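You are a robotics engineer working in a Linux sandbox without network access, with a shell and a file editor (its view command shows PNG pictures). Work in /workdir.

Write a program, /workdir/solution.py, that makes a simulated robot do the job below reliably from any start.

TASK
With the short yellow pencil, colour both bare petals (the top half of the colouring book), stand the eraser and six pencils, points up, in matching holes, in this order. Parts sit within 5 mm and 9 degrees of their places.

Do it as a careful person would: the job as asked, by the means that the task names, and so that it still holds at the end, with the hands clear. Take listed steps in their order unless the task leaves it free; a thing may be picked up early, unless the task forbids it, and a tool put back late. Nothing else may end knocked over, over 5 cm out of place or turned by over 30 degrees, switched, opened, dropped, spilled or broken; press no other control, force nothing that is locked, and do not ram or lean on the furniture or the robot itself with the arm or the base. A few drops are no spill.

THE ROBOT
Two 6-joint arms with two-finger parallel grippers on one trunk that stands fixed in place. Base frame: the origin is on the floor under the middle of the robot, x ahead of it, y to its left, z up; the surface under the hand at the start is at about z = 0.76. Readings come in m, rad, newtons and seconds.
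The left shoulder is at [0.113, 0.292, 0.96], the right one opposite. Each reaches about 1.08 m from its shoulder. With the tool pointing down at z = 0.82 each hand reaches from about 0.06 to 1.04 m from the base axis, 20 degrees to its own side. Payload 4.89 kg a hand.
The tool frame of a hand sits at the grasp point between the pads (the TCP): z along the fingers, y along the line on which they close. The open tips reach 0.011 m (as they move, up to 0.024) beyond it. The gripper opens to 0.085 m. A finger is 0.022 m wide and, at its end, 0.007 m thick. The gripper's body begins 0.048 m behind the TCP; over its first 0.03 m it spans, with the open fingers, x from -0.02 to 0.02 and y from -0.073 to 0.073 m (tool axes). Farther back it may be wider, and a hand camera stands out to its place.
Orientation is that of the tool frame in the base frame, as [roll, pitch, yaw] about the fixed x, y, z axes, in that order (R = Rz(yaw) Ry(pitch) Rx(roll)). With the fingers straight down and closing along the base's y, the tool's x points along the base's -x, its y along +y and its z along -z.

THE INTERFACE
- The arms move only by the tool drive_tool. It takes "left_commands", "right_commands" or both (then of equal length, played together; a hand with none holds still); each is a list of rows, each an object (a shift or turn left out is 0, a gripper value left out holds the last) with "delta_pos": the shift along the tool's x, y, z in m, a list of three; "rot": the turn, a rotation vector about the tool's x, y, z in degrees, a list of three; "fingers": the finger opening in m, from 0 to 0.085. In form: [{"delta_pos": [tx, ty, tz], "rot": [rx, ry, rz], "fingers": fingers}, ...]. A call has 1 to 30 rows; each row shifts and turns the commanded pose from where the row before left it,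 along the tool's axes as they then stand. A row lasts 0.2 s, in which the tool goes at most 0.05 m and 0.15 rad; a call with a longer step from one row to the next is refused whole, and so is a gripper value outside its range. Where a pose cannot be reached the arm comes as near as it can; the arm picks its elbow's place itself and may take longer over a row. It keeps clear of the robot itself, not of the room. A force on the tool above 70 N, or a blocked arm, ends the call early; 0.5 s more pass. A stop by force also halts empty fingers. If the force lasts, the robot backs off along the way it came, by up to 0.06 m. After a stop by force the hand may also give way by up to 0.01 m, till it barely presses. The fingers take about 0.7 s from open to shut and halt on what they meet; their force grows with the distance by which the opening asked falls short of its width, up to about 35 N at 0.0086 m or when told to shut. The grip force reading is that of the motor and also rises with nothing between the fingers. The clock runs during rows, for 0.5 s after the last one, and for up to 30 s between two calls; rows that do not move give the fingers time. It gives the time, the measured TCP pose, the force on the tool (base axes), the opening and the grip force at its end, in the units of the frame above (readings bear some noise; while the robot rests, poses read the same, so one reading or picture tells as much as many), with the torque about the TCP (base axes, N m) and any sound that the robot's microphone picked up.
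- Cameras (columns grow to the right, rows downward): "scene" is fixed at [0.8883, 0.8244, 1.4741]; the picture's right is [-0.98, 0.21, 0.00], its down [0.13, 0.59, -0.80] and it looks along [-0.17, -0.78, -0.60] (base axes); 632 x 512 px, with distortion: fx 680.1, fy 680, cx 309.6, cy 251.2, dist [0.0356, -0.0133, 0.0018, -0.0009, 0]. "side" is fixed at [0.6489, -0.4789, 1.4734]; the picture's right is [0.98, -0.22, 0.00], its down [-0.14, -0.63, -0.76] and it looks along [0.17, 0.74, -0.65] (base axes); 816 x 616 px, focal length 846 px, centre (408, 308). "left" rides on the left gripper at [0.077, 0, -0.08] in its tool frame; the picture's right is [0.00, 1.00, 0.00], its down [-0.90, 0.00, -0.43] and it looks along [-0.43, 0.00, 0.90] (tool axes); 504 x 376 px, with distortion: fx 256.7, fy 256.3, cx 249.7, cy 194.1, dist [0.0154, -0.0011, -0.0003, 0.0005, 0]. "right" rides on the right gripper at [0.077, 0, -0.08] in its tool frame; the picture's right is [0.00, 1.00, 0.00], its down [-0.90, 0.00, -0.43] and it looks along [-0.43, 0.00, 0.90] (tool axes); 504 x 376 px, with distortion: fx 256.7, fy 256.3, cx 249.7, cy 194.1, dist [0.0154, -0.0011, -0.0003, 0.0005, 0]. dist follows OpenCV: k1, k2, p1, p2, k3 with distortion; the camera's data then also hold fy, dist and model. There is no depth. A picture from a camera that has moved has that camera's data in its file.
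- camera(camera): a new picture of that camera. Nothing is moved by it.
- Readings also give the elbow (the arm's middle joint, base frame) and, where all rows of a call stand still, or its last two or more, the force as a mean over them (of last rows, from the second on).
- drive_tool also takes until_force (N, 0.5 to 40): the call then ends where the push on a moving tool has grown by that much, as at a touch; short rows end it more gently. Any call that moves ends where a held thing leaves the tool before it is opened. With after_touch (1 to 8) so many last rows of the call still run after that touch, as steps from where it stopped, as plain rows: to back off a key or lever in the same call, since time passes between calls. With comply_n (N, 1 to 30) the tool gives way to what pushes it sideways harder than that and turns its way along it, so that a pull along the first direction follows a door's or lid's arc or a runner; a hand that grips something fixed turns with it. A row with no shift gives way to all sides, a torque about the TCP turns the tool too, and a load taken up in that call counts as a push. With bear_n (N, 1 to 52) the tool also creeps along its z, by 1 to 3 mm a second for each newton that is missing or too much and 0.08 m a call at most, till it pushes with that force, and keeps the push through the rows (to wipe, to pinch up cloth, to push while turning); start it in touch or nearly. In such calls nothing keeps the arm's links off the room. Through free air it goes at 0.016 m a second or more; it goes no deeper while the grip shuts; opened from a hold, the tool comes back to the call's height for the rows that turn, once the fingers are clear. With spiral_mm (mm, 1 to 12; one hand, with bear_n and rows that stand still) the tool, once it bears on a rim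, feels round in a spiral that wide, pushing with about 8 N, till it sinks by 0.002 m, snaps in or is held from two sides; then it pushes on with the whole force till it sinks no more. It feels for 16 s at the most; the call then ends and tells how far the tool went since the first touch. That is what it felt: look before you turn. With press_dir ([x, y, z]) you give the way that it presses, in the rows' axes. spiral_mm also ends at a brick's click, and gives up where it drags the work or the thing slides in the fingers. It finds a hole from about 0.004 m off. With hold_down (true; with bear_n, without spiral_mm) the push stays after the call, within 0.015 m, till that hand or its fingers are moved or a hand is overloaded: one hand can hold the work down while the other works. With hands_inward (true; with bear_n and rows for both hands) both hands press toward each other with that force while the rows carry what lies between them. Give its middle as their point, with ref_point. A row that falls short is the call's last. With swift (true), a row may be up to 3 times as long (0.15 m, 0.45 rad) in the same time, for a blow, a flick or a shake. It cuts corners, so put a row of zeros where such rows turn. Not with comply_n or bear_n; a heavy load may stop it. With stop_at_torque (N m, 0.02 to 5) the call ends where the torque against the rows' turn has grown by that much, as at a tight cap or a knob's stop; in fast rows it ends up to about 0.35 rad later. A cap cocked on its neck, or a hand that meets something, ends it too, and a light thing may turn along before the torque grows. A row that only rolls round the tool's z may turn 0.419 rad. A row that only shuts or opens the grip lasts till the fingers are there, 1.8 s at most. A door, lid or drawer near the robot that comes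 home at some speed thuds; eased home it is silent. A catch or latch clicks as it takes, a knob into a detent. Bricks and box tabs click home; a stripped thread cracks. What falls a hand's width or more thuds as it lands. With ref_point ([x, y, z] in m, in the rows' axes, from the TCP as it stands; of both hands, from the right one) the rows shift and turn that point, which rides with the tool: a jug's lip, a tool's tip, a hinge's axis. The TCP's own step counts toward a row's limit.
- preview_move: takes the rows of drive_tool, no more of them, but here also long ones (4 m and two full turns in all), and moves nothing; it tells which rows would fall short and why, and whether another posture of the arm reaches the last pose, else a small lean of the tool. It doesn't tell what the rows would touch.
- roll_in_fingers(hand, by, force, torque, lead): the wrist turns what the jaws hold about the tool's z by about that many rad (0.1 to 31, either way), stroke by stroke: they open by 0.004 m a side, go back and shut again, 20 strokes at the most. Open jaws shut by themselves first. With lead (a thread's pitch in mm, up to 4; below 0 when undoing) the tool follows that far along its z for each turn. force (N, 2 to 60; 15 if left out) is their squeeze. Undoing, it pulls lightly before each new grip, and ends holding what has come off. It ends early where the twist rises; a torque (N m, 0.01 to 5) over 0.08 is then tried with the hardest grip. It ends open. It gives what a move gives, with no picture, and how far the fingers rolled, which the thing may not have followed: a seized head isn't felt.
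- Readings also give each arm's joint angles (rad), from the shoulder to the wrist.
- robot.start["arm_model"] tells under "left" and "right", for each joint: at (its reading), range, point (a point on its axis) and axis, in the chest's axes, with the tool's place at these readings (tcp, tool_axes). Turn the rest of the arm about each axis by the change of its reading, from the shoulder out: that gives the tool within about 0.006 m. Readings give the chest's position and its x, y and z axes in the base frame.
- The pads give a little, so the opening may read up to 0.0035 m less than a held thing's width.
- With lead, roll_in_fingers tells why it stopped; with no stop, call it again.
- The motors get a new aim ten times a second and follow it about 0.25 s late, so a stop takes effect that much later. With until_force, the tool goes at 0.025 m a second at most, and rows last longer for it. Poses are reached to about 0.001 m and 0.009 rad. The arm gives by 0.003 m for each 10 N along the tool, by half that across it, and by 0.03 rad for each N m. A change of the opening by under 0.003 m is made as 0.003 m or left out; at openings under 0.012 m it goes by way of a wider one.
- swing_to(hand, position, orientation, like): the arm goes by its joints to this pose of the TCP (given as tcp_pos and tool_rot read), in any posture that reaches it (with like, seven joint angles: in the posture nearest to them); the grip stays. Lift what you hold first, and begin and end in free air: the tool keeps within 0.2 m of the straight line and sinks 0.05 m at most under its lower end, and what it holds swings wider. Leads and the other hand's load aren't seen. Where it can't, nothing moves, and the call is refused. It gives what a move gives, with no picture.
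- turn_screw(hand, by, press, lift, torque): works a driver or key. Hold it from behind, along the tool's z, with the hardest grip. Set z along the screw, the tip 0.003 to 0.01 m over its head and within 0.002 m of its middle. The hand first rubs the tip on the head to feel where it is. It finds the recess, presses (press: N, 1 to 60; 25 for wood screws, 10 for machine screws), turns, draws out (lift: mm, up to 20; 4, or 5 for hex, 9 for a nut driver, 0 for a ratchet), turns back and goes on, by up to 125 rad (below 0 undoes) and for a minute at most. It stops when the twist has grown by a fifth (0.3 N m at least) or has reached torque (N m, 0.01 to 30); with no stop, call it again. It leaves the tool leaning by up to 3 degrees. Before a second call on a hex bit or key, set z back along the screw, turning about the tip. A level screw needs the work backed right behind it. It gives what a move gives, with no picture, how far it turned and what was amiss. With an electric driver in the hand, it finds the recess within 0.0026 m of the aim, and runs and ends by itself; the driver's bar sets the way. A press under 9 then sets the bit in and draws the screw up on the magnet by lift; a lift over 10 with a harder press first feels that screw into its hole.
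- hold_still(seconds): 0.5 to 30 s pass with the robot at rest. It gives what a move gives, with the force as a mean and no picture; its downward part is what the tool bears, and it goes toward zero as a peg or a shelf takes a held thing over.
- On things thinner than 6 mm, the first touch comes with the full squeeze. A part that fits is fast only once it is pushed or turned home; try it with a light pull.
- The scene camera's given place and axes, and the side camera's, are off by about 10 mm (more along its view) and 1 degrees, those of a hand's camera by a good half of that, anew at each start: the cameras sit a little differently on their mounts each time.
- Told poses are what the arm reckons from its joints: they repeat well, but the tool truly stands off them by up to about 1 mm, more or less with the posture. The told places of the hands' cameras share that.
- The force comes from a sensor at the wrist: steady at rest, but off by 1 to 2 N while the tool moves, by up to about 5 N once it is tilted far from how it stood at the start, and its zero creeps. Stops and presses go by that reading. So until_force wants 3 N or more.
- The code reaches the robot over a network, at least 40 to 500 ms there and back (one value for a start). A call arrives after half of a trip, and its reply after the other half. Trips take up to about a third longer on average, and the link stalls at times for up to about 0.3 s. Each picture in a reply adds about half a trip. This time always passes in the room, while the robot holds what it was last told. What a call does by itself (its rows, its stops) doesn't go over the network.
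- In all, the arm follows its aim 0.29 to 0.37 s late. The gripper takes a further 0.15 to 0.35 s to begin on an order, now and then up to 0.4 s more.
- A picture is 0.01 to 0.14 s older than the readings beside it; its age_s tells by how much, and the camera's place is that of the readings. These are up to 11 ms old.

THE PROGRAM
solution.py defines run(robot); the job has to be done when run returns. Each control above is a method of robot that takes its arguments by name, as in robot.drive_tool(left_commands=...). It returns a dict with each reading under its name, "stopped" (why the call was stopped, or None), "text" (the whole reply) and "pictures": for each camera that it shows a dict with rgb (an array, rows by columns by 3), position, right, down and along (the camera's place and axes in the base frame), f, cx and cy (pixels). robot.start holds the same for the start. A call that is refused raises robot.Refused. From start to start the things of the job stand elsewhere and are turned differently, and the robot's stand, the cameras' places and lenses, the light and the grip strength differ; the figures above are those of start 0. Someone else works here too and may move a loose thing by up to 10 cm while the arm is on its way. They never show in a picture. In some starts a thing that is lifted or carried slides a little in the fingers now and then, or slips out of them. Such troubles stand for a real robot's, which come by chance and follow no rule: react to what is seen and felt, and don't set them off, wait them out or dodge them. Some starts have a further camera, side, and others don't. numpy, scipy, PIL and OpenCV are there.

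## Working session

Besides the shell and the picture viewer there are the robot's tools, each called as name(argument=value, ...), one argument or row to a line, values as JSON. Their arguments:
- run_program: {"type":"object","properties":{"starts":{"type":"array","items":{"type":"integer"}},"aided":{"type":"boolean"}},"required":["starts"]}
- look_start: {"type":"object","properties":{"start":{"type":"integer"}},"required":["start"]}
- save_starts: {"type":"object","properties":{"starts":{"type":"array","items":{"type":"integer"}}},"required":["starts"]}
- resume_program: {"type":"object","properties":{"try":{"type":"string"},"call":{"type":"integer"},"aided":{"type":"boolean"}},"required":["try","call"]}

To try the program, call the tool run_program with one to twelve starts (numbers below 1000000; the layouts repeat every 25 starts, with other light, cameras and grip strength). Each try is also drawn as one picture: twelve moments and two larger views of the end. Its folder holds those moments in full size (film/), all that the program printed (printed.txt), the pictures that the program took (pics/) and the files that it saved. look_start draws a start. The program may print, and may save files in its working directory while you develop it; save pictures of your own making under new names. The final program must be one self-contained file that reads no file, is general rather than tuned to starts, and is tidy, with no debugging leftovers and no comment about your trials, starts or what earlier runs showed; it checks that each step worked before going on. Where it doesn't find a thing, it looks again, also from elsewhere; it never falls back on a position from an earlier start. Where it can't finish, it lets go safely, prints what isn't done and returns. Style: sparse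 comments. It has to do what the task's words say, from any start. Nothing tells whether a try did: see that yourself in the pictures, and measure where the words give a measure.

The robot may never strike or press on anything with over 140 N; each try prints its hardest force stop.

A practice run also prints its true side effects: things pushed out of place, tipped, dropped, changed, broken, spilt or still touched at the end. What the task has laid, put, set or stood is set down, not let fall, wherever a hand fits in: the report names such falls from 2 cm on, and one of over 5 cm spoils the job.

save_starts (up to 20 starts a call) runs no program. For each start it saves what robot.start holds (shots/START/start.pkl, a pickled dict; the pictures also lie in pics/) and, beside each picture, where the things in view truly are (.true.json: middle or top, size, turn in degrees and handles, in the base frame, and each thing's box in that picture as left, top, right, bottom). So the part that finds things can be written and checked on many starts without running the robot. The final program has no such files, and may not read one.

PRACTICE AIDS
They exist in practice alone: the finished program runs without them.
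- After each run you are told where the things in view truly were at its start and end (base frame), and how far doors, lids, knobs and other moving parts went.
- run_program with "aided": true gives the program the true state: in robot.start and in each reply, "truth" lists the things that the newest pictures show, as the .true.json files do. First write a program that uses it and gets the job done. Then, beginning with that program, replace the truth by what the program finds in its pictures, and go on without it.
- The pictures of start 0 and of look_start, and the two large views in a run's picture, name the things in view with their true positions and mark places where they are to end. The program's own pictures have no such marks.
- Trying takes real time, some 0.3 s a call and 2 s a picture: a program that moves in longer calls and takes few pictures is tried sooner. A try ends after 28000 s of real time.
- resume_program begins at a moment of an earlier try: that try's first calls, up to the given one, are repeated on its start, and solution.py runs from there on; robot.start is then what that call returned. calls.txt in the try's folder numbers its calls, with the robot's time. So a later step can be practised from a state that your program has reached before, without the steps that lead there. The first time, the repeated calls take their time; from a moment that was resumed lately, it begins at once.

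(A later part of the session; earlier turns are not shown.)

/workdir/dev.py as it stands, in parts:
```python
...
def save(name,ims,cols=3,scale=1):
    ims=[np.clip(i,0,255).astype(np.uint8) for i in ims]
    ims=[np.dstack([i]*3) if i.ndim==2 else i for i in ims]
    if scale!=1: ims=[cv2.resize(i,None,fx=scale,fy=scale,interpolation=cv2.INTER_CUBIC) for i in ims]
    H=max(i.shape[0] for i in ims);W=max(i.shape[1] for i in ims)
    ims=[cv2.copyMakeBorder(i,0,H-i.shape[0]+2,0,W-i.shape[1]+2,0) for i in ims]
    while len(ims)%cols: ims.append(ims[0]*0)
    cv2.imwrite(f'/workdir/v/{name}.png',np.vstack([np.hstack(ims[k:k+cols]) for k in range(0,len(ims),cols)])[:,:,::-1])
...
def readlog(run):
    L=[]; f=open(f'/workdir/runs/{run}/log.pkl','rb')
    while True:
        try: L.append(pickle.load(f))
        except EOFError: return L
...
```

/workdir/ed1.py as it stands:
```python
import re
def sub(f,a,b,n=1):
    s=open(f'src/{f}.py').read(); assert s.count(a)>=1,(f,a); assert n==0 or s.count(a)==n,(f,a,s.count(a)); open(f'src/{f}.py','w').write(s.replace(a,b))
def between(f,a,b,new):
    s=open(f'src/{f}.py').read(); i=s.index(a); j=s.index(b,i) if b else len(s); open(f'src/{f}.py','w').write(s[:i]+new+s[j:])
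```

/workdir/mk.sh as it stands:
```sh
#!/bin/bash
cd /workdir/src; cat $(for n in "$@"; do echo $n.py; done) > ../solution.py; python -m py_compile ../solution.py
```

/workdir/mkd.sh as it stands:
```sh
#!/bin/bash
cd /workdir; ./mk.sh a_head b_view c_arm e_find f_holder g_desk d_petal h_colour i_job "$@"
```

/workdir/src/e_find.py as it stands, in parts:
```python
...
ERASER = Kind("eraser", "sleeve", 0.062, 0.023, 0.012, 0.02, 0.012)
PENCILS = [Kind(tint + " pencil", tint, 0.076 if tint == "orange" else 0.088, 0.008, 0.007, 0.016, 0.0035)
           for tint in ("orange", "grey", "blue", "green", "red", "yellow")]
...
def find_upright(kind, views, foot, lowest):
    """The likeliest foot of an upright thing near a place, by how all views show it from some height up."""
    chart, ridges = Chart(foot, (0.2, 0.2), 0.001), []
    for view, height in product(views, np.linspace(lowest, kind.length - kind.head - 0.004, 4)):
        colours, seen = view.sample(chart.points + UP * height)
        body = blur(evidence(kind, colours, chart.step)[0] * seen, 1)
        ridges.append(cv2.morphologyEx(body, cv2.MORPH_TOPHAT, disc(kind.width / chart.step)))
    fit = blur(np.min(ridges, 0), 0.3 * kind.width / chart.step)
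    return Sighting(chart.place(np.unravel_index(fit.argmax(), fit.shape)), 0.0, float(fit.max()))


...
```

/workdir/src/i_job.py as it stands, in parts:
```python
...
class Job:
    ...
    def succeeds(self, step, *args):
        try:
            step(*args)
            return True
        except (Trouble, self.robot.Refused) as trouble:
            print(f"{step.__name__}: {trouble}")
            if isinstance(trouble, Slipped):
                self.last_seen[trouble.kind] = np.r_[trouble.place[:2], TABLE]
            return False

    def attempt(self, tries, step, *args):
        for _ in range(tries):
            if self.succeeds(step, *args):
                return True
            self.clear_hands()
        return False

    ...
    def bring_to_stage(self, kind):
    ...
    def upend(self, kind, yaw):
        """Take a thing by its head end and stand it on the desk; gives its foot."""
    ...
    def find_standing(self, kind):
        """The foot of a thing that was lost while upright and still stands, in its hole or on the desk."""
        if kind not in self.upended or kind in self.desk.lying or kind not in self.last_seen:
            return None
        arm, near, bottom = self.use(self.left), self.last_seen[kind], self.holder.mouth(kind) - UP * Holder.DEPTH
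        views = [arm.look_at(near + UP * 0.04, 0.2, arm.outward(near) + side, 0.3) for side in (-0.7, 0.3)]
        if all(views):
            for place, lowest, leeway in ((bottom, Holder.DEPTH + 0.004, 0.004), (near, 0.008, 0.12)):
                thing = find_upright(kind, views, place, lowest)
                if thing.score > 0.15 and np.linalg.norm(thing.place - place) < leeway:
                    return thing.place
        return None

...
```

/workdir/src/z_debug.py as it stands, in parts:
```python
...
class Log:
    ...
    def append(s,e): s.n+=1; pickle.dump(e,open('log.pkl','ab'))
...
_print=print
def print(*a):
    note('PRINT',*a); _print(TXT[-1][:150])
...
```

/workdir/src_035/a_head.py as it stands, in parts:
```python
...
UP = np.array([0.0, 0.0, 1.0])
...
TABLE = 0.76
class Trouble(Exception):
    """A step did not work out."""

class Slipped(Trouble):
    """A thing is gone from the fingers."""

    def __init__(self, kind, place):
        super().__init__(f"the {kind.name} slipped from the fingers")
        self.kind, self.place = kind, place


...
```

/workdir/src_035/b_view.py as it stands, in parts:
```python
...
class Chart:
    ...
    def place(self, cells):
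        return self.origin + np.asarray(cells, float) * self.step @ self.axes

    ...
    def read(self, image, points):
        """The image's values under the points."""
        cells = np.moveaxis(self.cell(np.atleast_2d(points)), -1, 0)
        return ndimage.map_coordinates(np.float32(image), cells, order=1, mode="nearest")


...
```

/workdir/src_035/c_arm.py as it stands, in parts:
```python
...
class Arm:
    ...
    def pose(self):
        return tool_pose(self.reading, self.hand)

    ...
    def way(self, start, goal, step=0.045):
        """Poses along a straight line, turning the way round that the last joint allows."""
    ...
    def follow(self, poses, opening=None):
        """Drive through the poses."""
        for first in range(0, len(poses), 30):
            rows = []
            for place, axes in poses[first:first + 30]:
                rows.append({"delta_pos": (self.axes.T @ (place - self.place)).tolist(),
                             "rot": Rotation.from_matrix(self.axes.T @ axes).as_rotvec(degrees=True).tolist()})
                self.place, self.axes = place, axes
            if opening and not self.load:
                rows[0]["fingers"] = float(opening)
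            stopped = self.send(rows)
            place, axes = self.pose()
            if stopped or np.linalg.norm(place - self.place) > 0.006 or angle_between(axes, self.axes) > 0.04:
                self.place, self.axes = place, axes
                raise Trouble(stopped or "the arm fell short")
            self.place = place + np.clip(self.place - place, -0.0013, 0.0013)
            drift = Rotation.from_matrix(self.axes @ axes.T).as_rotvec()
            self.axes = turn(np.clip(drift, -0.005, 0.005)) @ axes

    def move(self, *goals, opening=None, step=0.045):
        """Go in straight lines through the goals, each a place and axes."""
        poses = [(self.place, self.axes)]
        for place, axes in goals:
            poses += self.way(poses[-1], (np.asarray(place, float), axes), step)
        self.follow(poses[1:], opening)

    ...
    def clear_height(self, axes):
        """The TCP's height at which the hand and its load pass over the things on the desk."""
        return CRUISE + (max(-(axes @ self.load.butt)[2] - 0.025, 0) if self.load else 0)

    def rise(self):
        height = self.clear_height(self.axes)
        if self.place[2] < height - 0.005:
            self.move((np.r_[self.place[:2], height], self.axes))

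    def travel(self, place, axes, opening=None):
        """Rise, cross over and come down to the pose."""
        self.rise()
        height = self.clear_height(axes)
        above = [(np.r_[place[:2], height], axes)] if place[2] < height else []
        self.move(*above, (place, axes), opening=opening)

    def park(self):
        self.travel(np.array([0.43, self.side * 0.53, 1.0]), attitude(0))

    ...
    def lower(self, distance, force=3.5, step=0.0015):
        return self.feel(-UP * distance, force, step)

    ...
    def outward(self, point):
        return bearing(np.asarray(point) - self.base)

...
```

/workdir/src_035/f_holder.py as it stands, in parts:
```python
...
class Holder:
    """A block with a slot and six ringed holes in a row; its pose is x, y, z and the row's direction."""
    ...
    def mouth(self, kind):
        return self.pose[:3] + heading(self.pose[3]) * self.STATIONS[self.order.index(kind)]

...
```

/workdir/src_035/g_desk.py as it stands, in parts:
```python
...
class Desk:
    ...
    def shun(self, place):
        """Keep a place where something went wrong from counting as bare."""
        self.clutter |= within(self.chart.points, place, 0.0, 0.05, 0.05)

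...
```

```bash
cd /workdir && cat > src/z_test.py <<'EOF'
def run(robot):
    job = JOB[0] = Job(robot)
    job.attempt(3, job.survey)
    P={k.tint:k for k in PENCILS}
    for kind in (ERASER,P['grey'],P['yellow'],P['blue']):
        def negative():
            thing=job.bring_to_stage(kind); job.left.rise()
            job.upended[kind]=thing.yaw; job.last_seen[kind]=thing.place*[1,1,0]+UP*TABLE; job.desk.lying.pop(kind)
            _print(kind.tint,'lying ->',job.find_standing(kind),SC[-2:]); 
        def leave():
            foot=job.upend(kind,job.bring_to_stage(kind).yaw); job.left.rise()
            job.last_seen[kind]=foot+[0.02,-0.03,0]; f=job.find_standing(kind)
            _print(kind.tint,'standing ->',None if f is None else np.round(1000*(f-foot),1),SC[-2:])
        job.attempt(3,negative); job.attempt(3,leave)
        job.attempt(3,job.stow,kind)
        if kind in job.stood:
            job.stood.remove(kind); f=job.find_standing(kind); job.stood.append(kind)
            _print(kind.tint,'hole ->',None if f is None else np.round(1000*(f-job.holder.mouth(kind)),1),SC[-1:])
    kind=P['green']; job.upended[kind]=0; job.last_seen[kind]=job.holder.mouth(kind)*[1,1,0]+UP*TABLE; job.desk.lying.pop(kind)
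    _print('empty hole',job.find_standing(kind),SC[-2:])
    job.left.park()
SC=[]; _fu=find_upright
def find_upright(*a):
    r=_fu(*a); SC.append(round(r.score,2)); return r
EOF
./mkd.sh z_debug z_test && echo ok
```

```text
ok
```

run_program(
  starts=[56,79,84,100],
)

```text
start 56: the program ran to its end; ended at 936 s after 613 calls; force stops 3, the hardest at 98 N; side effects: none; picture: runs/036_start56/film.png
truly, at the start (base frame, m): short yellow pencil middle [0.682, -0.059, 0.763], turned 137.0 degrees; top half of the colouring book middle [0.796, -0.231, 0.764], turned to -0.0 degrees (shut 0.0, open 178.0); white eraser middle [0.835, -0.032, 0.766], turned -75.0 degrees; short red pencil middle [0.801, 0.049, 0.763], turned 179.0 degrees; short green pencil middle [0.587, -0.145, 0.763], turned -115.0 degrees; short blue pencil middle [0.7, 0.063, 0.763], turned 143.0 degrees; short grey pencil middle [0.592, -0.056, 0.763], turned 150.0 degrees; worn orange pencil middle [0.753, -0.017, 0.763], turned -177.0 degrees; rubber stamp middle [0.71, 0.39, 0.798], turned -82.0 degrees; pencil tin lid middle [0.723, 0.19, 0.778], turned to -0.0 degrees (shut 0.0, open 112.0); blue pencil tin middle [0.725, 0.19, 0.768], turned -90.0 degrees; pearl hair pin middle [0.782, -0.361, 0.763], turned -90.0 degrees; red fabric rose middle [0.832, -0.389, 0.783], turned -90.0 degrees; colouring book middle [0.794, -0.214, 0.761], turned -90.0 degrees; sharpener switch middle [0.742, -0.572, 0.87], slid to 0.0 (shut 0.0, open 0.016); white fabric blossom middle [0.792, -0.431, 0.769], turned -90.0 degrees
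truly, at the end (base frame, m): short yellow pencil middle [0.912, 0.046, 0.814], turned -97.0 degrees; top half of the colouring book middle [0.796, -0.231, 0.764], turned to -0.0 degrees (shut 0.0, open 178.0); white eraser middle [0.495, 0.005, 0.771], turned -81.0 degrees; short red pencil middle [0.801, 0.049, 0.763], turned 179.0 degrees; short green pencil middle [0.587, -0.145, 0.763], turned -115.0 degrees; short blue pencil middle [0.912, -0.014, 0.814], turned 112.0 degrees; short grey pencil middle [0.566, 0.017, 0.763], turned -80.0 degrees; worn orange pencil middle [0.753, -0.017, 0.763], turned -177.0 degrees; sharpener switch middle [0.742, -0.572, 0.87], slid to 0.0 (shut 0.0, open 0.016); electric pencil sharpener middle [0.715, -0.58, 0.812], turned -90.0 degrees; shavings drawer middle [0.697, -0.58, 0.784], slid to 0.0 (shut 0.0, open 0.042); pearl hair pin middle [0.693, -0.452, 0.763], turned -20.0 degrees; rubber stamp middle [0.71, 0.39, 0.798], turned -82.0 degrees; pearl hair pin middle [0.782, -0.361, 0.763], turned -90.0 degrees
truly, parts that move: top half of the colouring book turns from 0 (shut) to 178 (open) degrees: -0 at the start, -0 to -0 on the way, -0 at the end; pencil tin lid turns from 0 (shut) to 112 (open) degrees: -0 at the start, -0 to -0 on the way, -0 at the end; sharpener switch slides from 0 (shut) to 16 (open) mm: 0 at the start, 0 to 0 on the way, 0 at the end; shavings drawer slides from 0 (shut) to 42 (open) mm: 0 at the start, 0 to 0 on the way, 0 at the end
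sleeve lying -> None [0.0, 0.1]
sleeve standing -> None [0.0, 0.01]
t220 PRINT stow: the eraser is not in sight
t255 PRINT stow: the eraser is not in sight
t291 PRINT stow: the eraser is not in sight
grey lying -> None [0.0, 0.01]
grey standing -> None [0.0, 0.02]
t414 PRINT stow: the grey pencil was not there
t469 PRINT stow: the grey pencil is not in sight
t514 PRINT stow: the grey pencil was not there
t537 PRINT negative: stopped in row 24 (left hand): the force on the tool passed its limit at 98 N (the readings are from after the stop); the command
t540 PRINT unload: stopped in row 4 (left hand): the force on the tool passed its limit at 82 N (the readings are from after the stop); the commanded 
t543 PRINT unload: stopped in row 4 (left hand): the force on the tool passed its limit at 70 N (the readings are from after the stop); the commanded 
t544 PRINT unload: the yellow pencil slipped from the fingers
t581 PRINT negative: the yellow pencil is not in sight
t629 PRINT negative: no room beside the yellow pencil
t638 PRINT leave: no room beside the yellow pencil
t668 PRINT leave: no room beside the yellow pencil
t679 PRINT leave: no room beside the yellow pencil
t709 PRINT stow: no room beside the yellow pencil
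yellow hole -> [  1.   0. -28.] [0.49]
blue lying -> None [0.0, 0.0]
blue standing -> [-2.  2.  0.] [0.0, 0.42]
blue hole -> [ -1.   1. -28.] [0.41]
empty hole None [0.0, 0.0]

start 79: the program ran to its end; ended at 563 s after 390 calls; force stops 76, the hardest at 132 N; side effects: pencil grey is still touched; picture: runs/036_start79/film.png
truly, at the start (base frame, m): short yellow pencil middle [0.872, 0.096, 0.767], turned -162.0 degrees; top half of the colouring book middle [0.896, -0.031, 0.764], turned to -0.0 degrees (shut 0.0, open 178.0); white eraser middle [0.921, 0.166, 0.766], turned -49.0 degrees; short red pencil middle [0.704, 0.264, 0.763], turned 55.0 degrees; short green pencil middle [0.684, 0.083, 0.763], turned 94.0 degrees; short blue pencil middle [0.81, 0.196, 0.763], turned 5.0 degrees; short grey pencil middle [0.81, 0.226, 0.763], turned -2.0 degrees; worn orange pencil middle [0.766, 0.109, 0.763], turned 0.0 degrees; rubber stamp middle [0.81, 0.59, 0.798], turned -82.0 degrees; pencil tin lid middle [0.823, 0.39, 0.778], turned to -0.0 degrees (shut 0.0, open 112.0); blue pencil tin middle [0.825, 0.39, 0.768], turned -90.0 degrees; pearl hair pin middle [0.793, -0.252, 0.763], turned -20.0 degrees; pearl hair pin middle [0.882, -0.161, 0.763], turned -90.0 degrees; colouring book middle [0.894, -0.014, 0.761], turned -90.0 degrees; sharpener switch middle [0.842, -0.372, 0.87], slid to 0.0 (shut 0.0, open 0.016)
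truly, at the end (base frame, m): short yellow pencil middle [0.872, 0.096, 0.767], turned -162.0 degrees; top half of the colouring book middle [0.896, -0.031, 0.764], turned to -0.0 degrees (shut 0.0, open 178.0); white eraser middle [0.599, 0.171, 0.791], turned -14.0 degrees; short red pencil middle [0.704, 0.264, 0.763], turned 55.0 degrees; short green pencil middle [0.684, 0.083, 0.763], turned 94.0 degrees; short blue pencil middle [0.81, 0.196, 0.763], turned 5.0 degrees; short grey pencil middle [0.428, 0.529, 0.98], turned 0.0 degrees; worn orange pencil middle [0.766, 0.109, 0.763], turned 0.0 degrees; rubber stamp middle [0.81, 0.59, 0.798], turned -82.0 degrees
truly, parts that move: top half of the colouring book turns from 0 (shut) to 178 (open) degrees: -0 at the start, -0 to -0 on the way, -0 at the end; pencil tin lid turns from 0 (shut) to 112 (open) degrees: -0 at the start, -0 to -0 on the way, -0 at the end; sharpener switch slides from 0 (shut) to 16 (open) mm: 0 at the start, 0 to 0 on the way, 0 at the end; shavings drawer slides from 0 (shut) to 42 (open) mm: 0 at the start, 0 to 0 on the way, 0 at the end
e on the tool passed its limit at 101 N (the readings are from after the stop); the commanded
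t506 PRINT unload: stopped in row 4 (left hand): the force on the tool passed its limit at 91 N (the readings are from after the stop); the commanded 
t509 PRINT unload: the arm fell short
t509 PRINT leave: the hand is not free
t510 PRINT rise: the arm fell short
t513 PRINT unload: stopped in row 4 (left hand): the force on the tool passed its limit at 102 N (the readings are from after the stop); the commanded
t516 PRINT unload: stopped in row 4 (left hand): the force on the tool passed its limit at 70 N (the readings are from after the stop); the commanded 
t518 PRINT unload: the arm fell short
t518 PRINT leave: the hand is not free
t520 PRINT rise: the arm fell short
t522 PRINT unload: stopped in row 4 (left hand): the force on the tool passed its limit at 102 N (the readings are from after the stop); the commanded
t525 PRINT unload: stopped in row 4 (left hand): the force on the tool passed its limit at 72 N (the readings are from after the stop); the commanded 
t528 PRINT unload: stopped in row 4 (left hand): the force on the tool passed its limit at 70 N (the readings are from after the stop); the commanded 
t528 PRINT stow: the hand is not free
t531 PRINT unload: the arm fell short
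t532 PRINT unload: the arm fell short
t534 PRINT unload: stopped in row 4 (left hand): the force on the tool passed its limit at 103 N (the readings are from after the stop); the commanded
t534 PRINT stow: the hand is not free
t537 PRINT unload: stopped in row 4 (left hand): the force on the tool passed its limit at 94 N (the readings are from after the stop); the commanded 
t540 PRINT unload: stopped in row 4 (left hand): the force on the tool passed its limit at 102 N (the readings are from after the stop); the commanded
t542 PRINT unload: stopped in row 4 (left hand): the force on the tool passed its limit at 70 N (the readings are from after the stop); the commanded 
t542 PRINT stow: the hand is not free
t545 PRINT unload: stopped in row 4 (left hand): the force on the tool passed its limit at 70 N (the readings are from after the stop); the commanded 
t548 PRINT unload: stopped in row 4 (left hand): the force on the tool passed its limit at 70 N (the readings are from after the stop); the commanded 
t550 PRINT unload: stopped in row 4 (left hand): the force on the tool passed its limit at 70 N (the readings are from after the stop); the commanded 
empty hole None [0.0, 0.0]

start 84: the program ran to its end; ended at 732 s after 487 calls; force stops 72, the hardest at 94 N; side effects: pencil grey is still touched; picture: runs/036_start84/film.png
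truly, at the start (base frame, m): short yellow pencil middle [0.793, -0.041, 0.768], turned 4.0 degrees; top half of the colouring book middle [0.896, -0.081, 0.764], turned to -0.0 degrees (shut 0.0, open 178.0); white eraser middle [0.876, 0.117, 0.766], turned -149.0 degrees; short red pencil middle [0.72, 0.138, 0.763], turned -63.0 degrees; short green pencil middle [0.729, 0.256, 0.763], turned 101.0 degrees; short blue pencil middle [0.743, 0.008, 0.765], turned 33.0 degrees; short grey pencil middle [0.871, 0.202, 0.763], turned -6.0 degrees; worn orange pencil middle [0.823, 0.063, 0.763], turned 0.0 degrees; pencil tin lid middle [0.823, 0.34, 0.778], turned to -0.0 degrees (shut 0.0, open 112.0); blue pencil tin middle [0.825, 0.34, 0.768], turned -90.0 degrees; rubber stamp middle [0.81, 0.54, 0.798], turned -82.0 degrees; pearl hair pin middle [0.793, -0.302, 0.763], turned -20.0 degrees; pearl hair pin middle [0.882, -0.211, 0.763], turned -90.0 degrees; sharpener switch middle [0.842, -0.422, 0.87], slid to 0.0 (shut 0.0, open 0.016); pencil shaving middle [0.976, 0.265, 0.767], turned 120.0 degrees; pencil shaving middle [0.985, 0.284, 0.767], turned 50.0 degrees
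truly, at the end (base frame, m): short yellow pencil middle [0.793, -0.041, 0.768], turned 4.0 degrees; top half of the colouring book middle [0.896, -0.081, 0.764], turned to -0.0 degrees (shut 0.0, open 178.0); white eraser middle [0.634, 0.075, 0.791], turned 90.0 degrees; short red pencil middle [0.72, 0.138, 0.763], turned -63.0 degrees; short green pencil middle [0.729, 0.256, 0.763], turned 101.0 degrees; short blue pencil middle [0.743, 0.008, 0.765], turned 33.0 degrees; short grey pencil middle [0.417, 0.529, 0.981], turned 0.0 degrees; worn orange pencil middle [0.823, 0.063, 0.763], turned 0.0 degrees; rubber stamp middle [0.81, 0.54, 0.798], turned -82.0 degrees; shavings drawer middle [0.797, -0.43, 0.784], slid to 0.0 (shut 0.0, open 0.042); electric pencil sharpener middle [0.815, -0.43, 0.812], turned -90.0 degrees; sharpener switch middle [0.842, -0.422, 0.87], slid to 0.0 (shut 0.0, open 0.016)
truly, parts that move: top half of the colouring book turns from 0 (shut) to 178 (open) degrees: -0 at the start, -0 to -0 on the way, -0 at the end; pencil tin lid turns from 0 (shut) to 112 (open) degrees: -0 at the start, -0 to -0 on the way, -0 at the end; sharpener switch slides from 0 (shut) to 16 (open) mm: 0 at the start, 0 to 0 on the way, 0 at the end; shavings drawer slides from 0 (shut) to 42 (open) mm: 0 at the start, 0 to 0 on the way, 0 at the end; ink pad lid turns from 0 (shut) to 112 (open) degrees: -0 at the start, -0 to -0 on the way, -0 at the end
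 the commanded 
t674 PRINT leave: the hand is not free
t676 PRINT unload: stopped in row 4 (left hand): the force on the tool passed its limit at 70 N (the readings are from after the stop); the commanded 
t679 PRINT unload: stopped in row 4 (left hand): the force on the tool passed its limit at 70 N (the readings are from after the stop); the commanded 
t682 PRINT unload: stopped in row 4 (left hand): the force on the tool passed its limit at 70 N (the readings are from after the stop); the commanded 
t682 PRINT leave: the hand is not free
t685 PRINT unload: stopped in row 4 (left hand): the force on the tool passed its limit at 70 N (the readings are from after the stop); the commanded 
t688 PRINT unload: stopped in row 4 (left hand): the force on the tool passed its limit at 70 N (the readings are from after the stop); the commanded 
t691 PRINT unload: stopped in row 4 (left hand): the force on the tool passed its limit at 70 N (the readings are from after the stop); the commanded 
t691 PRINT stow: the hand is not free
t694 PRINT unload: stopped in row 4 (left hand): the force on the tool passed its limit at 70 N (the readings are from after the stop); the commanded 
t697 PRINT unload: stopped in row 4 (left hand): the force on the tool passed its limit at 77 N (the readings are from after the stop); the commanded 
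t700 PRINT unload: stopped in row 4 (left hand): the force on the tool passed its limit at 70 N (the readings are from after the stop); the commanded 
t700 PRINT stow: the hand is not free
t703 PRINT unload: stopped in row 4 (left hand): the force on the tool passed its limit at 85 N (the readings are from after the stop); the commanded 
t706 PRINT unload: stopped in row 4 (left hand): the force on the tool passed its limit at 81 N (the readings are from after the stop); the commanded 
t709 PRINT unload: stopped in row 4 (left hand): the force on the tool passed its limit at 70 N (the readings are from after the stop); the commanded 
t709 PRINT stow: the hand is not free
t712 PRINT unload: stopped in row 4 (left hand): the force on the tool passed its limit at 72 N (the readings are from after the stop); the commanded 
t715 PRINT unload: stopped in row 4 (left hand): the force on the tool passed its limit at 70 N (the readings are from after the stop); the commanded 
t718 PRINT unload: stopped in row 4 (left hand): the force on the tool passed its limit at 70 N (the readings are from after the stop); the commanded 
empty hole None [0.0, 0.0]

start 100: the program ran to its end; ended at 804 s after 428 calls; force stops 79, the hardest at 156 N; side effects: pencil grey is still touched; picture: runs/036_start100/film.png
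truly, at the start (base frame, m): short yellow pencil middle [0.868, 0.254, 0.763], turned 178.0 degrees; top half of the colouring book middle [0.896, -0.031, 0.764], turned to -0.0 degrees (shut 0.0, open 178.0); white eraser middle [0.926, 0.187, 0.766], turned -119.0 degrees; short red pencil middle [0.775, 0.155, 0.763], turned -15.0 degrees; short green pencil middle [0.906, 0.133, 0.763], turned -179.0 degrees; short blue pencil middle [0.835, 0.212, 0.763], turned -6.0 degrees; short grey pencil middle [0.665, 0.207, 0.763], turned -112.0 degrees; worn orange pencil middle [0.733, 0.116, 0.763], turned 4.0 degrees; pencil tin lid middle [0.823, 0.39, 0.778], turned to -0.0 degrees (shut 0.0, open 112.0); blue pencil tin middle [0.825, 0.39, 0.768], turned -90.0 degrees; rubber stamp middle [0.81, 0.59, 0.798], turned -82.0 degrees; pearl hair pin middle [0.793, -0.252, 0.763], turned -20.0 degrees; pearl hair pin middle [0.882, -0.161, 0.763], turned -90.0 degrees; colouring book middle [0.894, -0.014, 0.761], turned -90.0 degrees
truly, at the end (base frame, m): short yellow pencil middle [0.868, 0.254, 0.763], turned 178.0 degrees; top half of the colouring book middle [0.896, -0.031, 0.764], turned to -0.0 degrees (shut 0.0, open 178.0); white eraser middle [0.602, 0.311, 0.791], turned 33.0 degrees; short red pencil middle [0.775, 0.155, 0.763], turned -15.0 degrees; short green pencil middle [0.906, 0.133, 0.763], turned -179.0 degrees; short blue pencil middle [0.835, 0.212, 0.763], turned -6.0 degrees; short grey pencil middle [0.428, 0.529, 0.982], turned 0.0 degrees; worn orange pencil middle [0.733, 0.116, 0.763], turned 4.0 degrees; rubber stamp middle [0.81, 0.59, 0.798], turned -82.0 degrees
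truly, parts that move: top half of the colouring book turns from 0 (shut) to 178 (open) degrees: -0 at the start, -0 to -0 on the way, -0 at the end; pencil tin lid turns from 0 (shut) to 112 (open) degrees: -0 at the start, -0 to -0 on the way, -0 at the end; sharpener switch slides from 0 (shut) to 16 (open) mm: 0 at the start, 0 to 0 on the way, 0 at the end; shavings drawer slides from 0 (shut) to 42 (open) mm: 0 at the start, 0 to 0 on the way, 0 at the end
; the commanded
t731 PRINT leave: the hand is not free
t736 PRINT unload: stopped in row 4 (left hand): the force on the tool passed its limit at 82 N (the readings are from after the stop); the commanded 
t739 PRINT unload: stopped in row 4 (left hand): the force on the tool passed its limit at 70 N (the readings are from after the stop); the commanded 
t743 PRINT unload: stopped in row 4 (left hand): the force on the tool passed its limit at 111 N (the readings are from after the stop); the commanded
t743 PRINT leave: the hand is not free
t746 PRINT unload: stopped in row 4 (left hand): the force on the tool passed its limit at 90 N (the readings are from after the stop); the commanded 
t751 PRINT unload: stopped in row 4 (left hand): the force on the tool passed its limit at 82 N (the readings are from after the stop); the commanded 
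t755 PRINT unload: stopped in row 4 (left hand): the force on the tool passed its limit at 156 N (the readings are from after the stop); the commanded
t755 PRINT stow: the hand is not free
t759 PRINT unload: stopped in row 4 (left hand): the force on the tool passed its limit at 131 N (the readings are from after the stop); the commanded
t763 PRINT unload: stopped in row 4 (left hand): the force on the tool passed its limit at 119 N (the readings are from after the stop); the commanded
t767 PRINT unload: stopped in row 4 (left hand): the force on the tool passed its limit at 70 N (the readings are from after the stop); the commanded 
t767 PRINT stow: the hand is not free
t770 PRINT unload: stopped in row 4 (left hand): the force on the tool passed its limit at 75 N (the readings are from after the stop); the commanded 
t774 PRINT unload: stopped in row 4 (left hand): the force on the tool passed its limit at 74 N (the readings are from after the stop); the commanded 
t777 PRINT unload: stopped in row 4 (left hand): the force on the tool passed its limit at 91 N (the readings are from after the stop); the commanded 
t777 PRINT stow: the hand is not free
t781 PRINT unload: stopped in row 4 (left hand): the force on the tool passed its limit at 70 N (the readings are from after the stop); the commanded 
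t785 PRINT unload: stopped in row 4 (left hand): the force on the tool passed its limit at 128 N (the readings are from after the stop); the commanded
t788 PRINT unload: stopped in row 4 (left hand): the force on the tool passed its limit at 78 N (the readings are from after the stop); the commanded 
empty hole None [0.0, 0.0]
```

```bash
cd /workdir && cat > t51.py <<'EOF'
from dev import *
ims=[]
for run,sel in (('036_start56',(2,3,12,13,14,15)),('036_start79',(2,3))):
    L=readlog(run)
    V=[(k,e) for k,e in enumerate(L) if e[0]=='view' and e[2].startswith('find_standing')]
    print(run,[(k,e[2].split()[1],round(e[7])) for k,e in V])
L=readlog('036_start56'); V=[e for e in L if e[0]=='view' and e[2].startswith('find_standing')]
S=[e for e in V if 'sleeve' in e[2]]; G=[e for e in V if 'grey' in e[2]]
L=readlog('036_start79'); S2=[e for e in L if e[0]=='view' and e[2].startswith('find_standing sleeve')]
save('a',[e[3]['rgb'] for e in S[2:4]+G[2:4]+S2[2:4]],3)
EOF
python t51.py; grep -B3 -m1 "force on the tool" runs/036_start79/trace.txt | cut -c1-170
```

```text
036_start56 [(31, 'sleeve', 141), (32, 'sleeve', 144), (36, 'sleeve', 179), (37, 'sleeve', 182), (38, 'sleeve', 185), (39, 'sleeve', 188), (87, 'grey', 334), (88, 'grey', 337), (92, 'grey', 365), (93, 'grey', 367), (94, 'grey', 370), (95, 'grey', 373), (113, 'grey', 417), (114, 'grey', 419), (192, 'yellow', 790), (193, 'yellow', 792), (195, 'blue', 830), (196, 'blue', 833), (200, 'blue', 863), (201, 'blue', 866), (202, 'blue', 869), (203, 'blue', 872), (206, 'blue', 924), (207, 'blue', 926), (208, 'green', 929), (209, 'green', 932)]
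036_start79 [(31, 'sleeve', 144), (32, 'sleeve', 147), (36, 'sleeve', 182), (37, 'sleeve', 185), (38, 'sleeve', 188), (39, 'sleeve', 191), (88, 'green', 555), (89, 'green', 558)]
t316   feel left [-0.   -0.   -0.04] 3.5000 0.0017 -> True at [0.8117 0.2288 0.7843] F[ 0.2 -0.3  0.6] w0.0160
t318   grip left 0 -> 0.0080 at [0.8116 0.2288 0.7843] F[ 0.  -0.3  0.1] w0.0080
t319 > lay left ([0.5879 0.1814 0.7635],-0.5990,1.0000)
t324   STOP 9 stopped in row 9 (left hand): the force on the tool passed its limit a at [0.5914 0.1805 0.8443] F[-1.  -1.   5.2] w0.0080 butt [0.5554 0.2051 0.8226]
```

View /workdir/v/a.png

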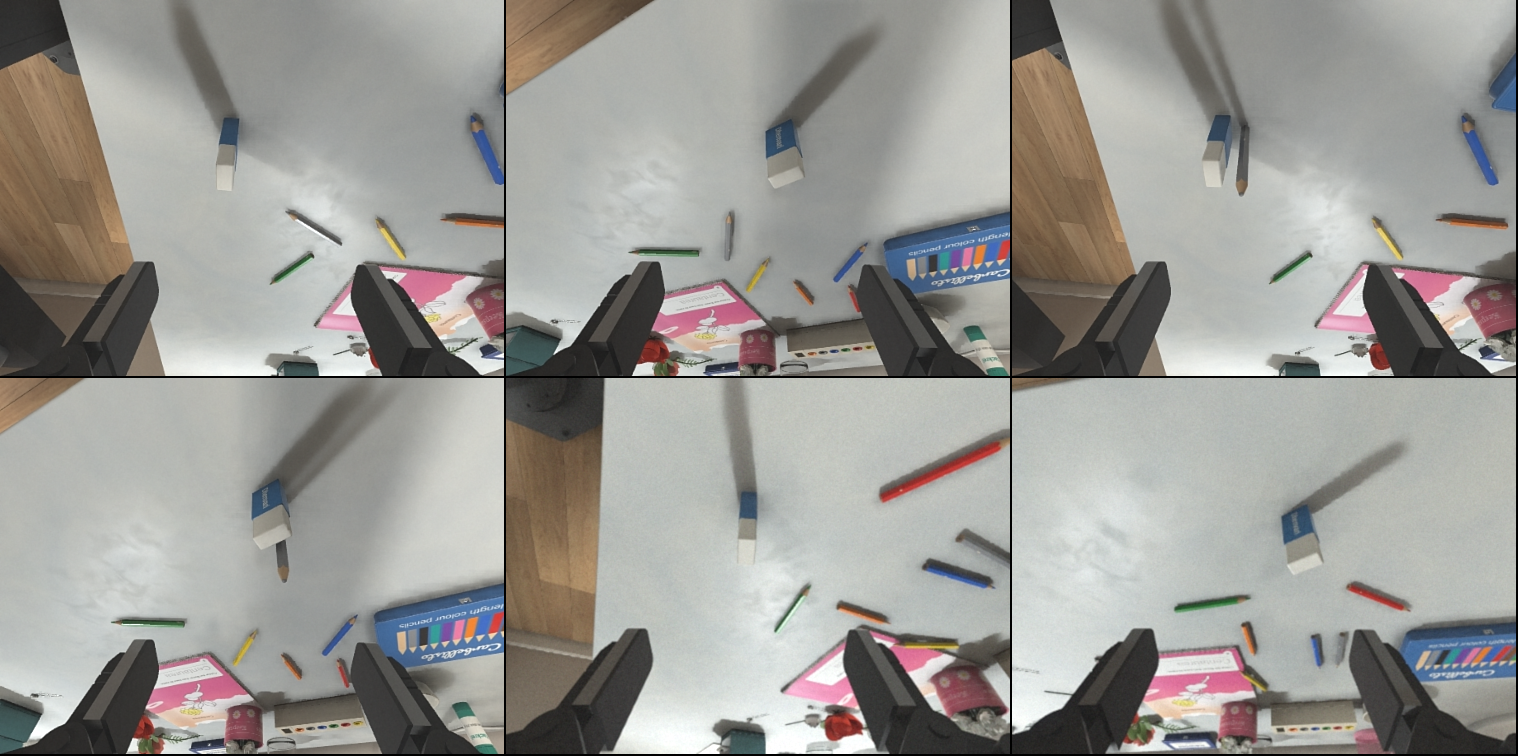

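```bash
cd /workdir && cat > ed61.py <<'EOF'
from ed1 import *
sub('e_find','kind.length - kind.head - 0.004, 4))','kind.length - kind.head - kind.width / 2 - 0.004, 4))')
sub('i_job','arm.outward(near) + side, 0.3) for','arm.outward(near) + side, 0.55) for')
sub('i_job','((bottom, Holder.DEPTH + 0.004, 0.004), (near, 0.008, 0.12))','((bottom, Holder.DEPTH, 0.005), (near, 0.006, 0.15))')
sub('a_head','''class Slipped(Trouble):''','''class Blocked(Trouble):
    """The hand has met something on its way."""

    def __init__(self, place):
        super().__init__("something is in the way")
        self.place = place


class Slipped(Trouble):''')
between('c_arm','    def travel(','    def park(','''    def travel(self, place, axes, opening=None):
        """Rise, cross over and feel down to the pose."""
        self.rise()
        drop = self.clear_height(axes) - place[2]
        self.move((place + UP * drop * (drop > 0.011), axes), opening=opening)
        if drop > 0.011 and self.lower(drop, force=7, step=0.005):
            raise Blocked(self.place)

''')
sub('c_arm','''                raise Trouble(stopped or "the arm fell short")''','''                raise Blocked(place) if "force" in stopped else Trouble(stopped or "the arm fell short")''')
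sub('i_job','''                self.last_seen[trouble.kind] = np.r_[trouble.place[:2], TABLE]
''','''                self.last_seen[trouble.kind] = np.r_[trouble.place[:2], TABLE]
            if isinstance(trouble, Blocked) and self.desk:
                self.desk.shun(trouble.place)
''')
EOF
python ed61.py; grep -h "STOP" runs/03[56]_*/trace.txt | sed -E 's/^t[0-9]+ +STOP [0-9]+ //; s/[0-9]+/N/g' | cut -c1-70 | sort | uniq -c; sed -n '/def park/,/def lower/p' src/c_arm.py | head -3; ./mkd.sh z_debug z_test
```

```text
      5 stopped in row N (left hand): the force on the tool passed its limit  
    225 stopped in row N (left hand): the force on the tool passed its limit a
     11 stopped in row N (left hand): the held thing left the tool; the comman
    def park(self):
        self.travel(np.array([0.43, self.side * 0.53, 1.0]), attitude(0))
```

```bash
cd /workdir && python - <<'EOF'
s=open('src/z_test.py').read()
s=s.replace("(ERASER,P['grey'],P['yellow'],P['blue'])","(ERASER,P['grey'],P['orange'])")
s=s.replace("    job.left.park()\n","""    job.attempt(3,lambda: (job.upend(P['red'],job.bring_to_stage(P['red']).yaw), job.left.rise()))
    job.attempt(5,job.stow,P['blue']); job.attempt(5,job.stow,P['red']); _print([k.tint for k in job.stood])
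    job.left.park()
""")
open('src/z_test.py','w').write(s)
EOF
./mkd.sh z_debug z_test
```

```text
(no output)
```

run_program(
  starts=[56,84,100],
)

```text
start 56: the program ran to its end; ended at 903 s after 503 calls; force stops 0; side effects: none; picture: runs/037_start56/film.png
truly, at the start (base frame, m): short yellow pencil middle [0.682, -0.059, 0.763], turned 137.0 degrees; top half of the colouring book middle [0.796, -0.231, 0.764], turned to -0.0 degrees (shut 0.0, open 178.0); white eraser middle [0.835, -0.032, 0.766], turned -75.0 degrees; short red pencil middle [0.801, 0.049, 0.763], turned 179.0 degrees; short green pencil middle [0.587, -0.145, 0.763], turned -115.0 degrees; short blue pencil middle [0.7, 0.063, 0.763], turned 143.0 degrees; short grey pencil middle [0.592, -0.056, 0.763], turned 150.0 degrees; worn orange pencil middle [0.753, -0.017, 0.763], turned -177.0 degrees; rubber stamp middle [0.71, 0.39, 0.798], turned -82.0 degrees; pencil tin lid middle [0.723, 0.19, 0.778], turned to -0.0 degrees (shut 0.0, open 112.0); blue pencil tin middle [0.725, 0.19, 0.768], turned -90.0 degrees; pearl hair pin middle [0.782, -0.361, 0.763], turned -90.0 degrees; red fabric rose middle [0.832, -0.389, 0.783], turned -90.0 degrees; colouring book middle [0.794, -0.214, 0.761], turned -90.0 degrees; sharpener switch middle [0.742, -0.572, 0.87], slid to 0.0 (shut 0.0, open 0.016); white fabric blossom middle [0.792, -0.431, 0.769], turned -90.0 degrees
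truly, at the end (base frame, m): short yellow pencil middle [0.682, -0.059, 0.763], turned 137.0 degrees; top half of the colouring book middle [0.796, -0.231, 0.764], turned to -0.0 degrees (shut 0.0, open 178.0); white eraser middle [0.491, 0.048, 0.771], turned 4.0 degrees; short red pencil middle [0.912, 0.025, 0.814], turned 5.0 degrees; short green pencil middle [0.587, -0.145, 0.763], turned -115.0 degrees; short blue pencil middle [0.912, -0.014, 0.814], turned 86.0 degrees; short grey pencil middle [0.502, 0.076, 0.778], turned -68.0 degrees; worn orange pencil middle [0.912, -0.054, 0.808], turned 128.0 degrees; sharpener switch middle [0.742, -0.572, 0.87], slid to 0.0 (shut 0.0, open 0.016); electric pencil sharpener middle [0.715, -0.58, 0.812], turned -90.0 degrees; shavings drawer middle [0.697, -0.58, 0.784], slid to 0.0 (shut 0.0, open 0.042); pearl hair pin middle [0.693, -0.452, 0.763], turned -20.0 degrees; rubber stamp middle [0.71, 0.39, 0.798], turned -82.0 degrees; pearl hair pin middle [0.782, -0.361, 0.763], turned -90.0 degrees
truly, parts that move: top half of the colouring book turns from 0 (shut) to 178 (open) degrees: -0 at the start, -0 to -0 on the way, -0 at the end; pencil tin lid turns from 0 (shut) to 112 (open) degrees: -0 at the start, -0 to -0 on the way, -0 at the end; sharpener switch slides from 0 (shut) to 16 (open) mm: 0 at the start, 0 to 0 on the way, 0 at the end; shavings drawer slides from 0 (shut) to 42 (open) mm: 0 at the start, 0 to 0 on the way, 0 at the end
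t123 PRINT negative: the eraser slipped from the fingers
sleeve lying -> [0.4702 0.0584 0.76  ] [0.0, 0.23]
sleeve standing -> [-1.  5.  0.] [0.0, 0.39]
t391 PRINT stow: the eraser did not go into its hole
t412 PRINT stow: the eraser was not there
sleeve hole -> [-438.1  133.2  -31.2] [0.19]
grey lying -> None [0.0, 0.0]
t488 PRINT leave: no room beside the grey pencil
t500 PRINT leave: no room beside the grey pencil
t522 PRINT leave: no room beside the grey pencil
t534 PRINT stow: no room beside the grey pencil
t548 PRINT stow: no room beside the grey pencil
t559 PRINT stow: no room beside the grey pencil
orange lying -> None [0.0, 0.0]
orange standing -> [-1.  1.  0.] [0.0, 0.61]
orange hole -> [  2.  -2. -28.] [0.3]
empty hole None [0.0, 0.0]
t789 PRINT stow: something is in the way
['sleeve', 'orange', 'blue', 'red']

start 84: the program ran to its end; ended at 841 s after 457 calls; force stops 0; side effects: none; picture: runs/037_start84/film.png
truly, at the start (base frame, m): short yellow pencil middle [0.793, -0.041, 0.768], turned 4.0 degrees; top half of the colouring book middle [0.896, -0.081, 0.764], turned to -0.0 degrees (shut 0.0, open 178.0); white eraser middle [0.876, 0.117, 0.766], turned -149.0 degrees; short red pencil middle [0.72, 0.138, 0.763], turned -63.0 degrees; short green pencil middle [0.729, 0.256, 0.763], turned 101.0 degrees; short blue pencil middle [0.743, 0.008, 0.765], turned 33.0 degrees; short grey pencil middle [0.871, 0.202, 0.763], turned -6.0 degrees; worn orange pencil middle [0.823, 0.063, 0.763], turned 0.0 degrees; pencil tin lid middle [0.823, 0.34, 0.778], turned to -0.0 degrees (shut 0.0, open 112.0); blue pencil tin middle [0.825, 0.34, 0.768], turned -90.0 degrees; rubber stamp middle [0.81, 0.54, 0.798],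 turned -82.0 degrees; pearl hair pin middle [0.793, -0.302, 0.763], turned -20.0 degrees; pearl hair pin middle [0.882, -0.211, 0.763], turned -90.0 degrees; sharpener switch middle [0.842, -0.422, 0.87], slid to 0.0 (shut 0.0, open 0.016); pencil shaving middle [0.976, 0.265, 0.767], turned 120.0 degrees; pencil shaving middle [0.985, 0.284, 0.767], turned 50.0 degrees
truly, at the end (base frame, m): short yellow pencil middle [0.793, -0.041, 0.768], turned 4.0 degrees; top half of the colouring book middle [0.896, -0.081, 0.764], turned to -0.0 degrees (shut 0.0, open 178.0); white eraser middle [0.63, 0.071, 0.771], turned 14.0 degrees; short red pencil middle [1.012, 0.175, 0.814], turned 35.0 degrees; short green pencil middle [0.729, 0.256, 0.763], turned 101.0 degrees; short blue pencil middle [1.012, 0.136, 0.814], turned 55.0 degrees; short grey pencil middle [0.627, 0.083, 0.783], turned -34.0 degrees; worn orange pencil middle [1.012, 0.095, 0.808], turned 135.0 degrees; rubber stamp middle [0.81, 0.54, 0.798], turned -82.0 degrees; shavings drawer middle [0.797, -0.43, 0.784], slid to 0.0 (shut 0.0, open 0.042); electric pencil sharpener middle [0.815, -0.43, 0.812], turned -90.0 degrees; sharpener switch middle [0.842, -0.422, 0.87], slid to 0.0 (shut 0.0, open 0.016)
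truly, parts that move: top half of the colouring book turns from 0 (shut) to 178 (open) degrees: -0 at the start, -0 to -0 on the way, -0 at the end; pencil tin lid turns from 0 (shut) to 112 (open) degrees: -0 at the start, -0 to -0 on the way, -0 at the end; sharpener switch slides from 0 (shut) to 16 (open) mm: 0 at the start, 0 to 0 on the way, 0 at the end; shavings drawer slides from 0 (shut) to 42 (open) mm: 0 at the start, 0 to 0 on the way, 0 at the end
sleeve lying -> [0.611  0.0772 0.76  ] [0.0, 0.31]
sleeve standing -> [-2.  5.  0.] [0.0, 0.43]
t396 PRINT stow: the eraser did not go into its hole
t419 PRINT stow: the eraser was not there
sleeve hole -> [-399.3    3.6  -32.4] [0.22]
grey lying -> None [0.0, 0.0]
t481 PRINT leave: no way to take the grey pencil
t481 PRINT leave: no way to take the grey pencil
t481 PRINT leave: no way to take the grey pencil
t481 PRINT stow: no way to take the grey pencil
t481 PRINT stow: no way to take the grey pencil
t481 PRINT stow: no way to take the grey pencil
orange lying -> None [0.0, 0.0]
orange standing -> [0. 0. 0.] [0.0, 0.6]
orange hole -> [  1.  -1. -28.] [0.42]
empty hole None [0.0, 0.0]
t702 PRINT stow: missed the blue pencil
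t728 PRINT stow: something is in the way
['sleeve', 'orange', 'blue', 'red']

start 100: the program ran to its end; ended at 1277 s after 588 calls; force stops 0; side effects: none; picture: runs/037_start100/film.png
truly, at the start (base frame, m): short yellow pencil middle [0.868, 0.254, 0.763], turned 178.0 degrees; top half of the colouring book middle [0.896, -0.031, 0.764], turned to -0.0 degrees (shut 0.0, open 178.0); white eraser middle [0.926, 0.187, 0.766], turned -119.0 degrees; short red pencil middle [0.775, 0.155, 0.763], turned -15.0 degrees; short green pencil middle [0.906, 0.133, 0.763], turned -179.0 degrees; short blue pencil middle [0.835, 0.212, 0.763], turned -6.0 degrees; short grey pencil middle [0.665, 0.207, 0.763], turned -112.0 degrees; worn orange pencil middle [0.733, 0.116, 0.763], turned 4.0 degrees; pencil tin lid middle [0.823, 0.39, 0.778], turned to -0.0 degrees (shut 0.0, open 112.0); blue pencil tin middle [0.825, 0.39, 0.768], turned -90.0 degrees; rubber stamp middle [0.81, 0.59, 0.798], turned -82.0 degrees; pearl hair pin middle [0.793, -0.252, 0.763], turned -20.0 degrees; pearl hair pin middle [0.882, -0.161, 0.763], turned -90.0 degrees; colouring book middle [0.894, -0.014, 0.761], turned -90.0 degrees
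truly, at the end (base frame, m): short yellow pencil middle [0.868, 0.254, 0.763], turned 178.0 degrees; top half of the colouring book middle [0.896, -0.031, 0.764], turned to -0.0 degrees (shut 0.0, open 178.0); white eraser middle [0.593, 0.307, 0.771], turned 34.0 degrees; short red pencil middle [1.014, 0.228, 0.814], turned -67.0 degrees; short green pencil middle [0.906, 0.133, 0.763], turned -179.0 degrees; short blue pencil middle [1.014, 0.189, 0.814], turned 93.0 degrees; short grey pencil middle [1.013, 0.168, 0.814], turned 87.0 degrees; worn orange pencil middle [1.014, 0.149, 0.808], turned 122.0 degrees; rubber stamp middle [0.81, 0.59, 0.798], turned -82.0 degrees
truly, parts that move: top half of the colouring book turns from 0 (shut) to 178 (open) degrees: -0 at the start, -0 to -0 on the way, -0 at the end; pencil tin lid turns from 0 (shut) to 112 (open) degrees: -0 at the start, -0 to -0 on the way, -0 at the end; sharpener switch slides from 0 (shut) to 16 (open) mm: 0 at the start, 0 to 0 on the way, 0 at the end; shavings drawer slides from 0 (shut) to 42 (open) mm: 0 at the start, 0 to 0 on the way, 0 at the end
sleeve lying -> [0.5738 0.3058 0.76  ] [0.0, 0.21]
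sleeve standing -> [-2.  4.  0.] [0.0, 0.38]
t458 PRINT stow: the eraser did not go into its hole
t484 PRINT stow: the eraser was not there
t507 PRINT stow: the eraser was not there
grey lying -> None [0.0, 0.01]
t576 PRINT leave: no room beside the grey pencil
t589 PRINT leave: no room beside the grey pencil
t616 PRINT leave: no room beside the grey pencil
t701 PRINT stow: the grey pencil did not stay upright
grey hole -> [  1.   1. -28.] [0.27]
orange lying -> None [0.0, 0.0]
orange standing -> [ 0. -1.  0.] [0.0, 0.43]
orange hole -> [  2.   3. -28.] [0.33]
empty hole None [0.0, 0.0]
t1115 PRINT stow: the blue pencil slipped from the fingers
t1141 PRINT stow: something is in the way
['grey', 'orange', 'blue', 'red']
```

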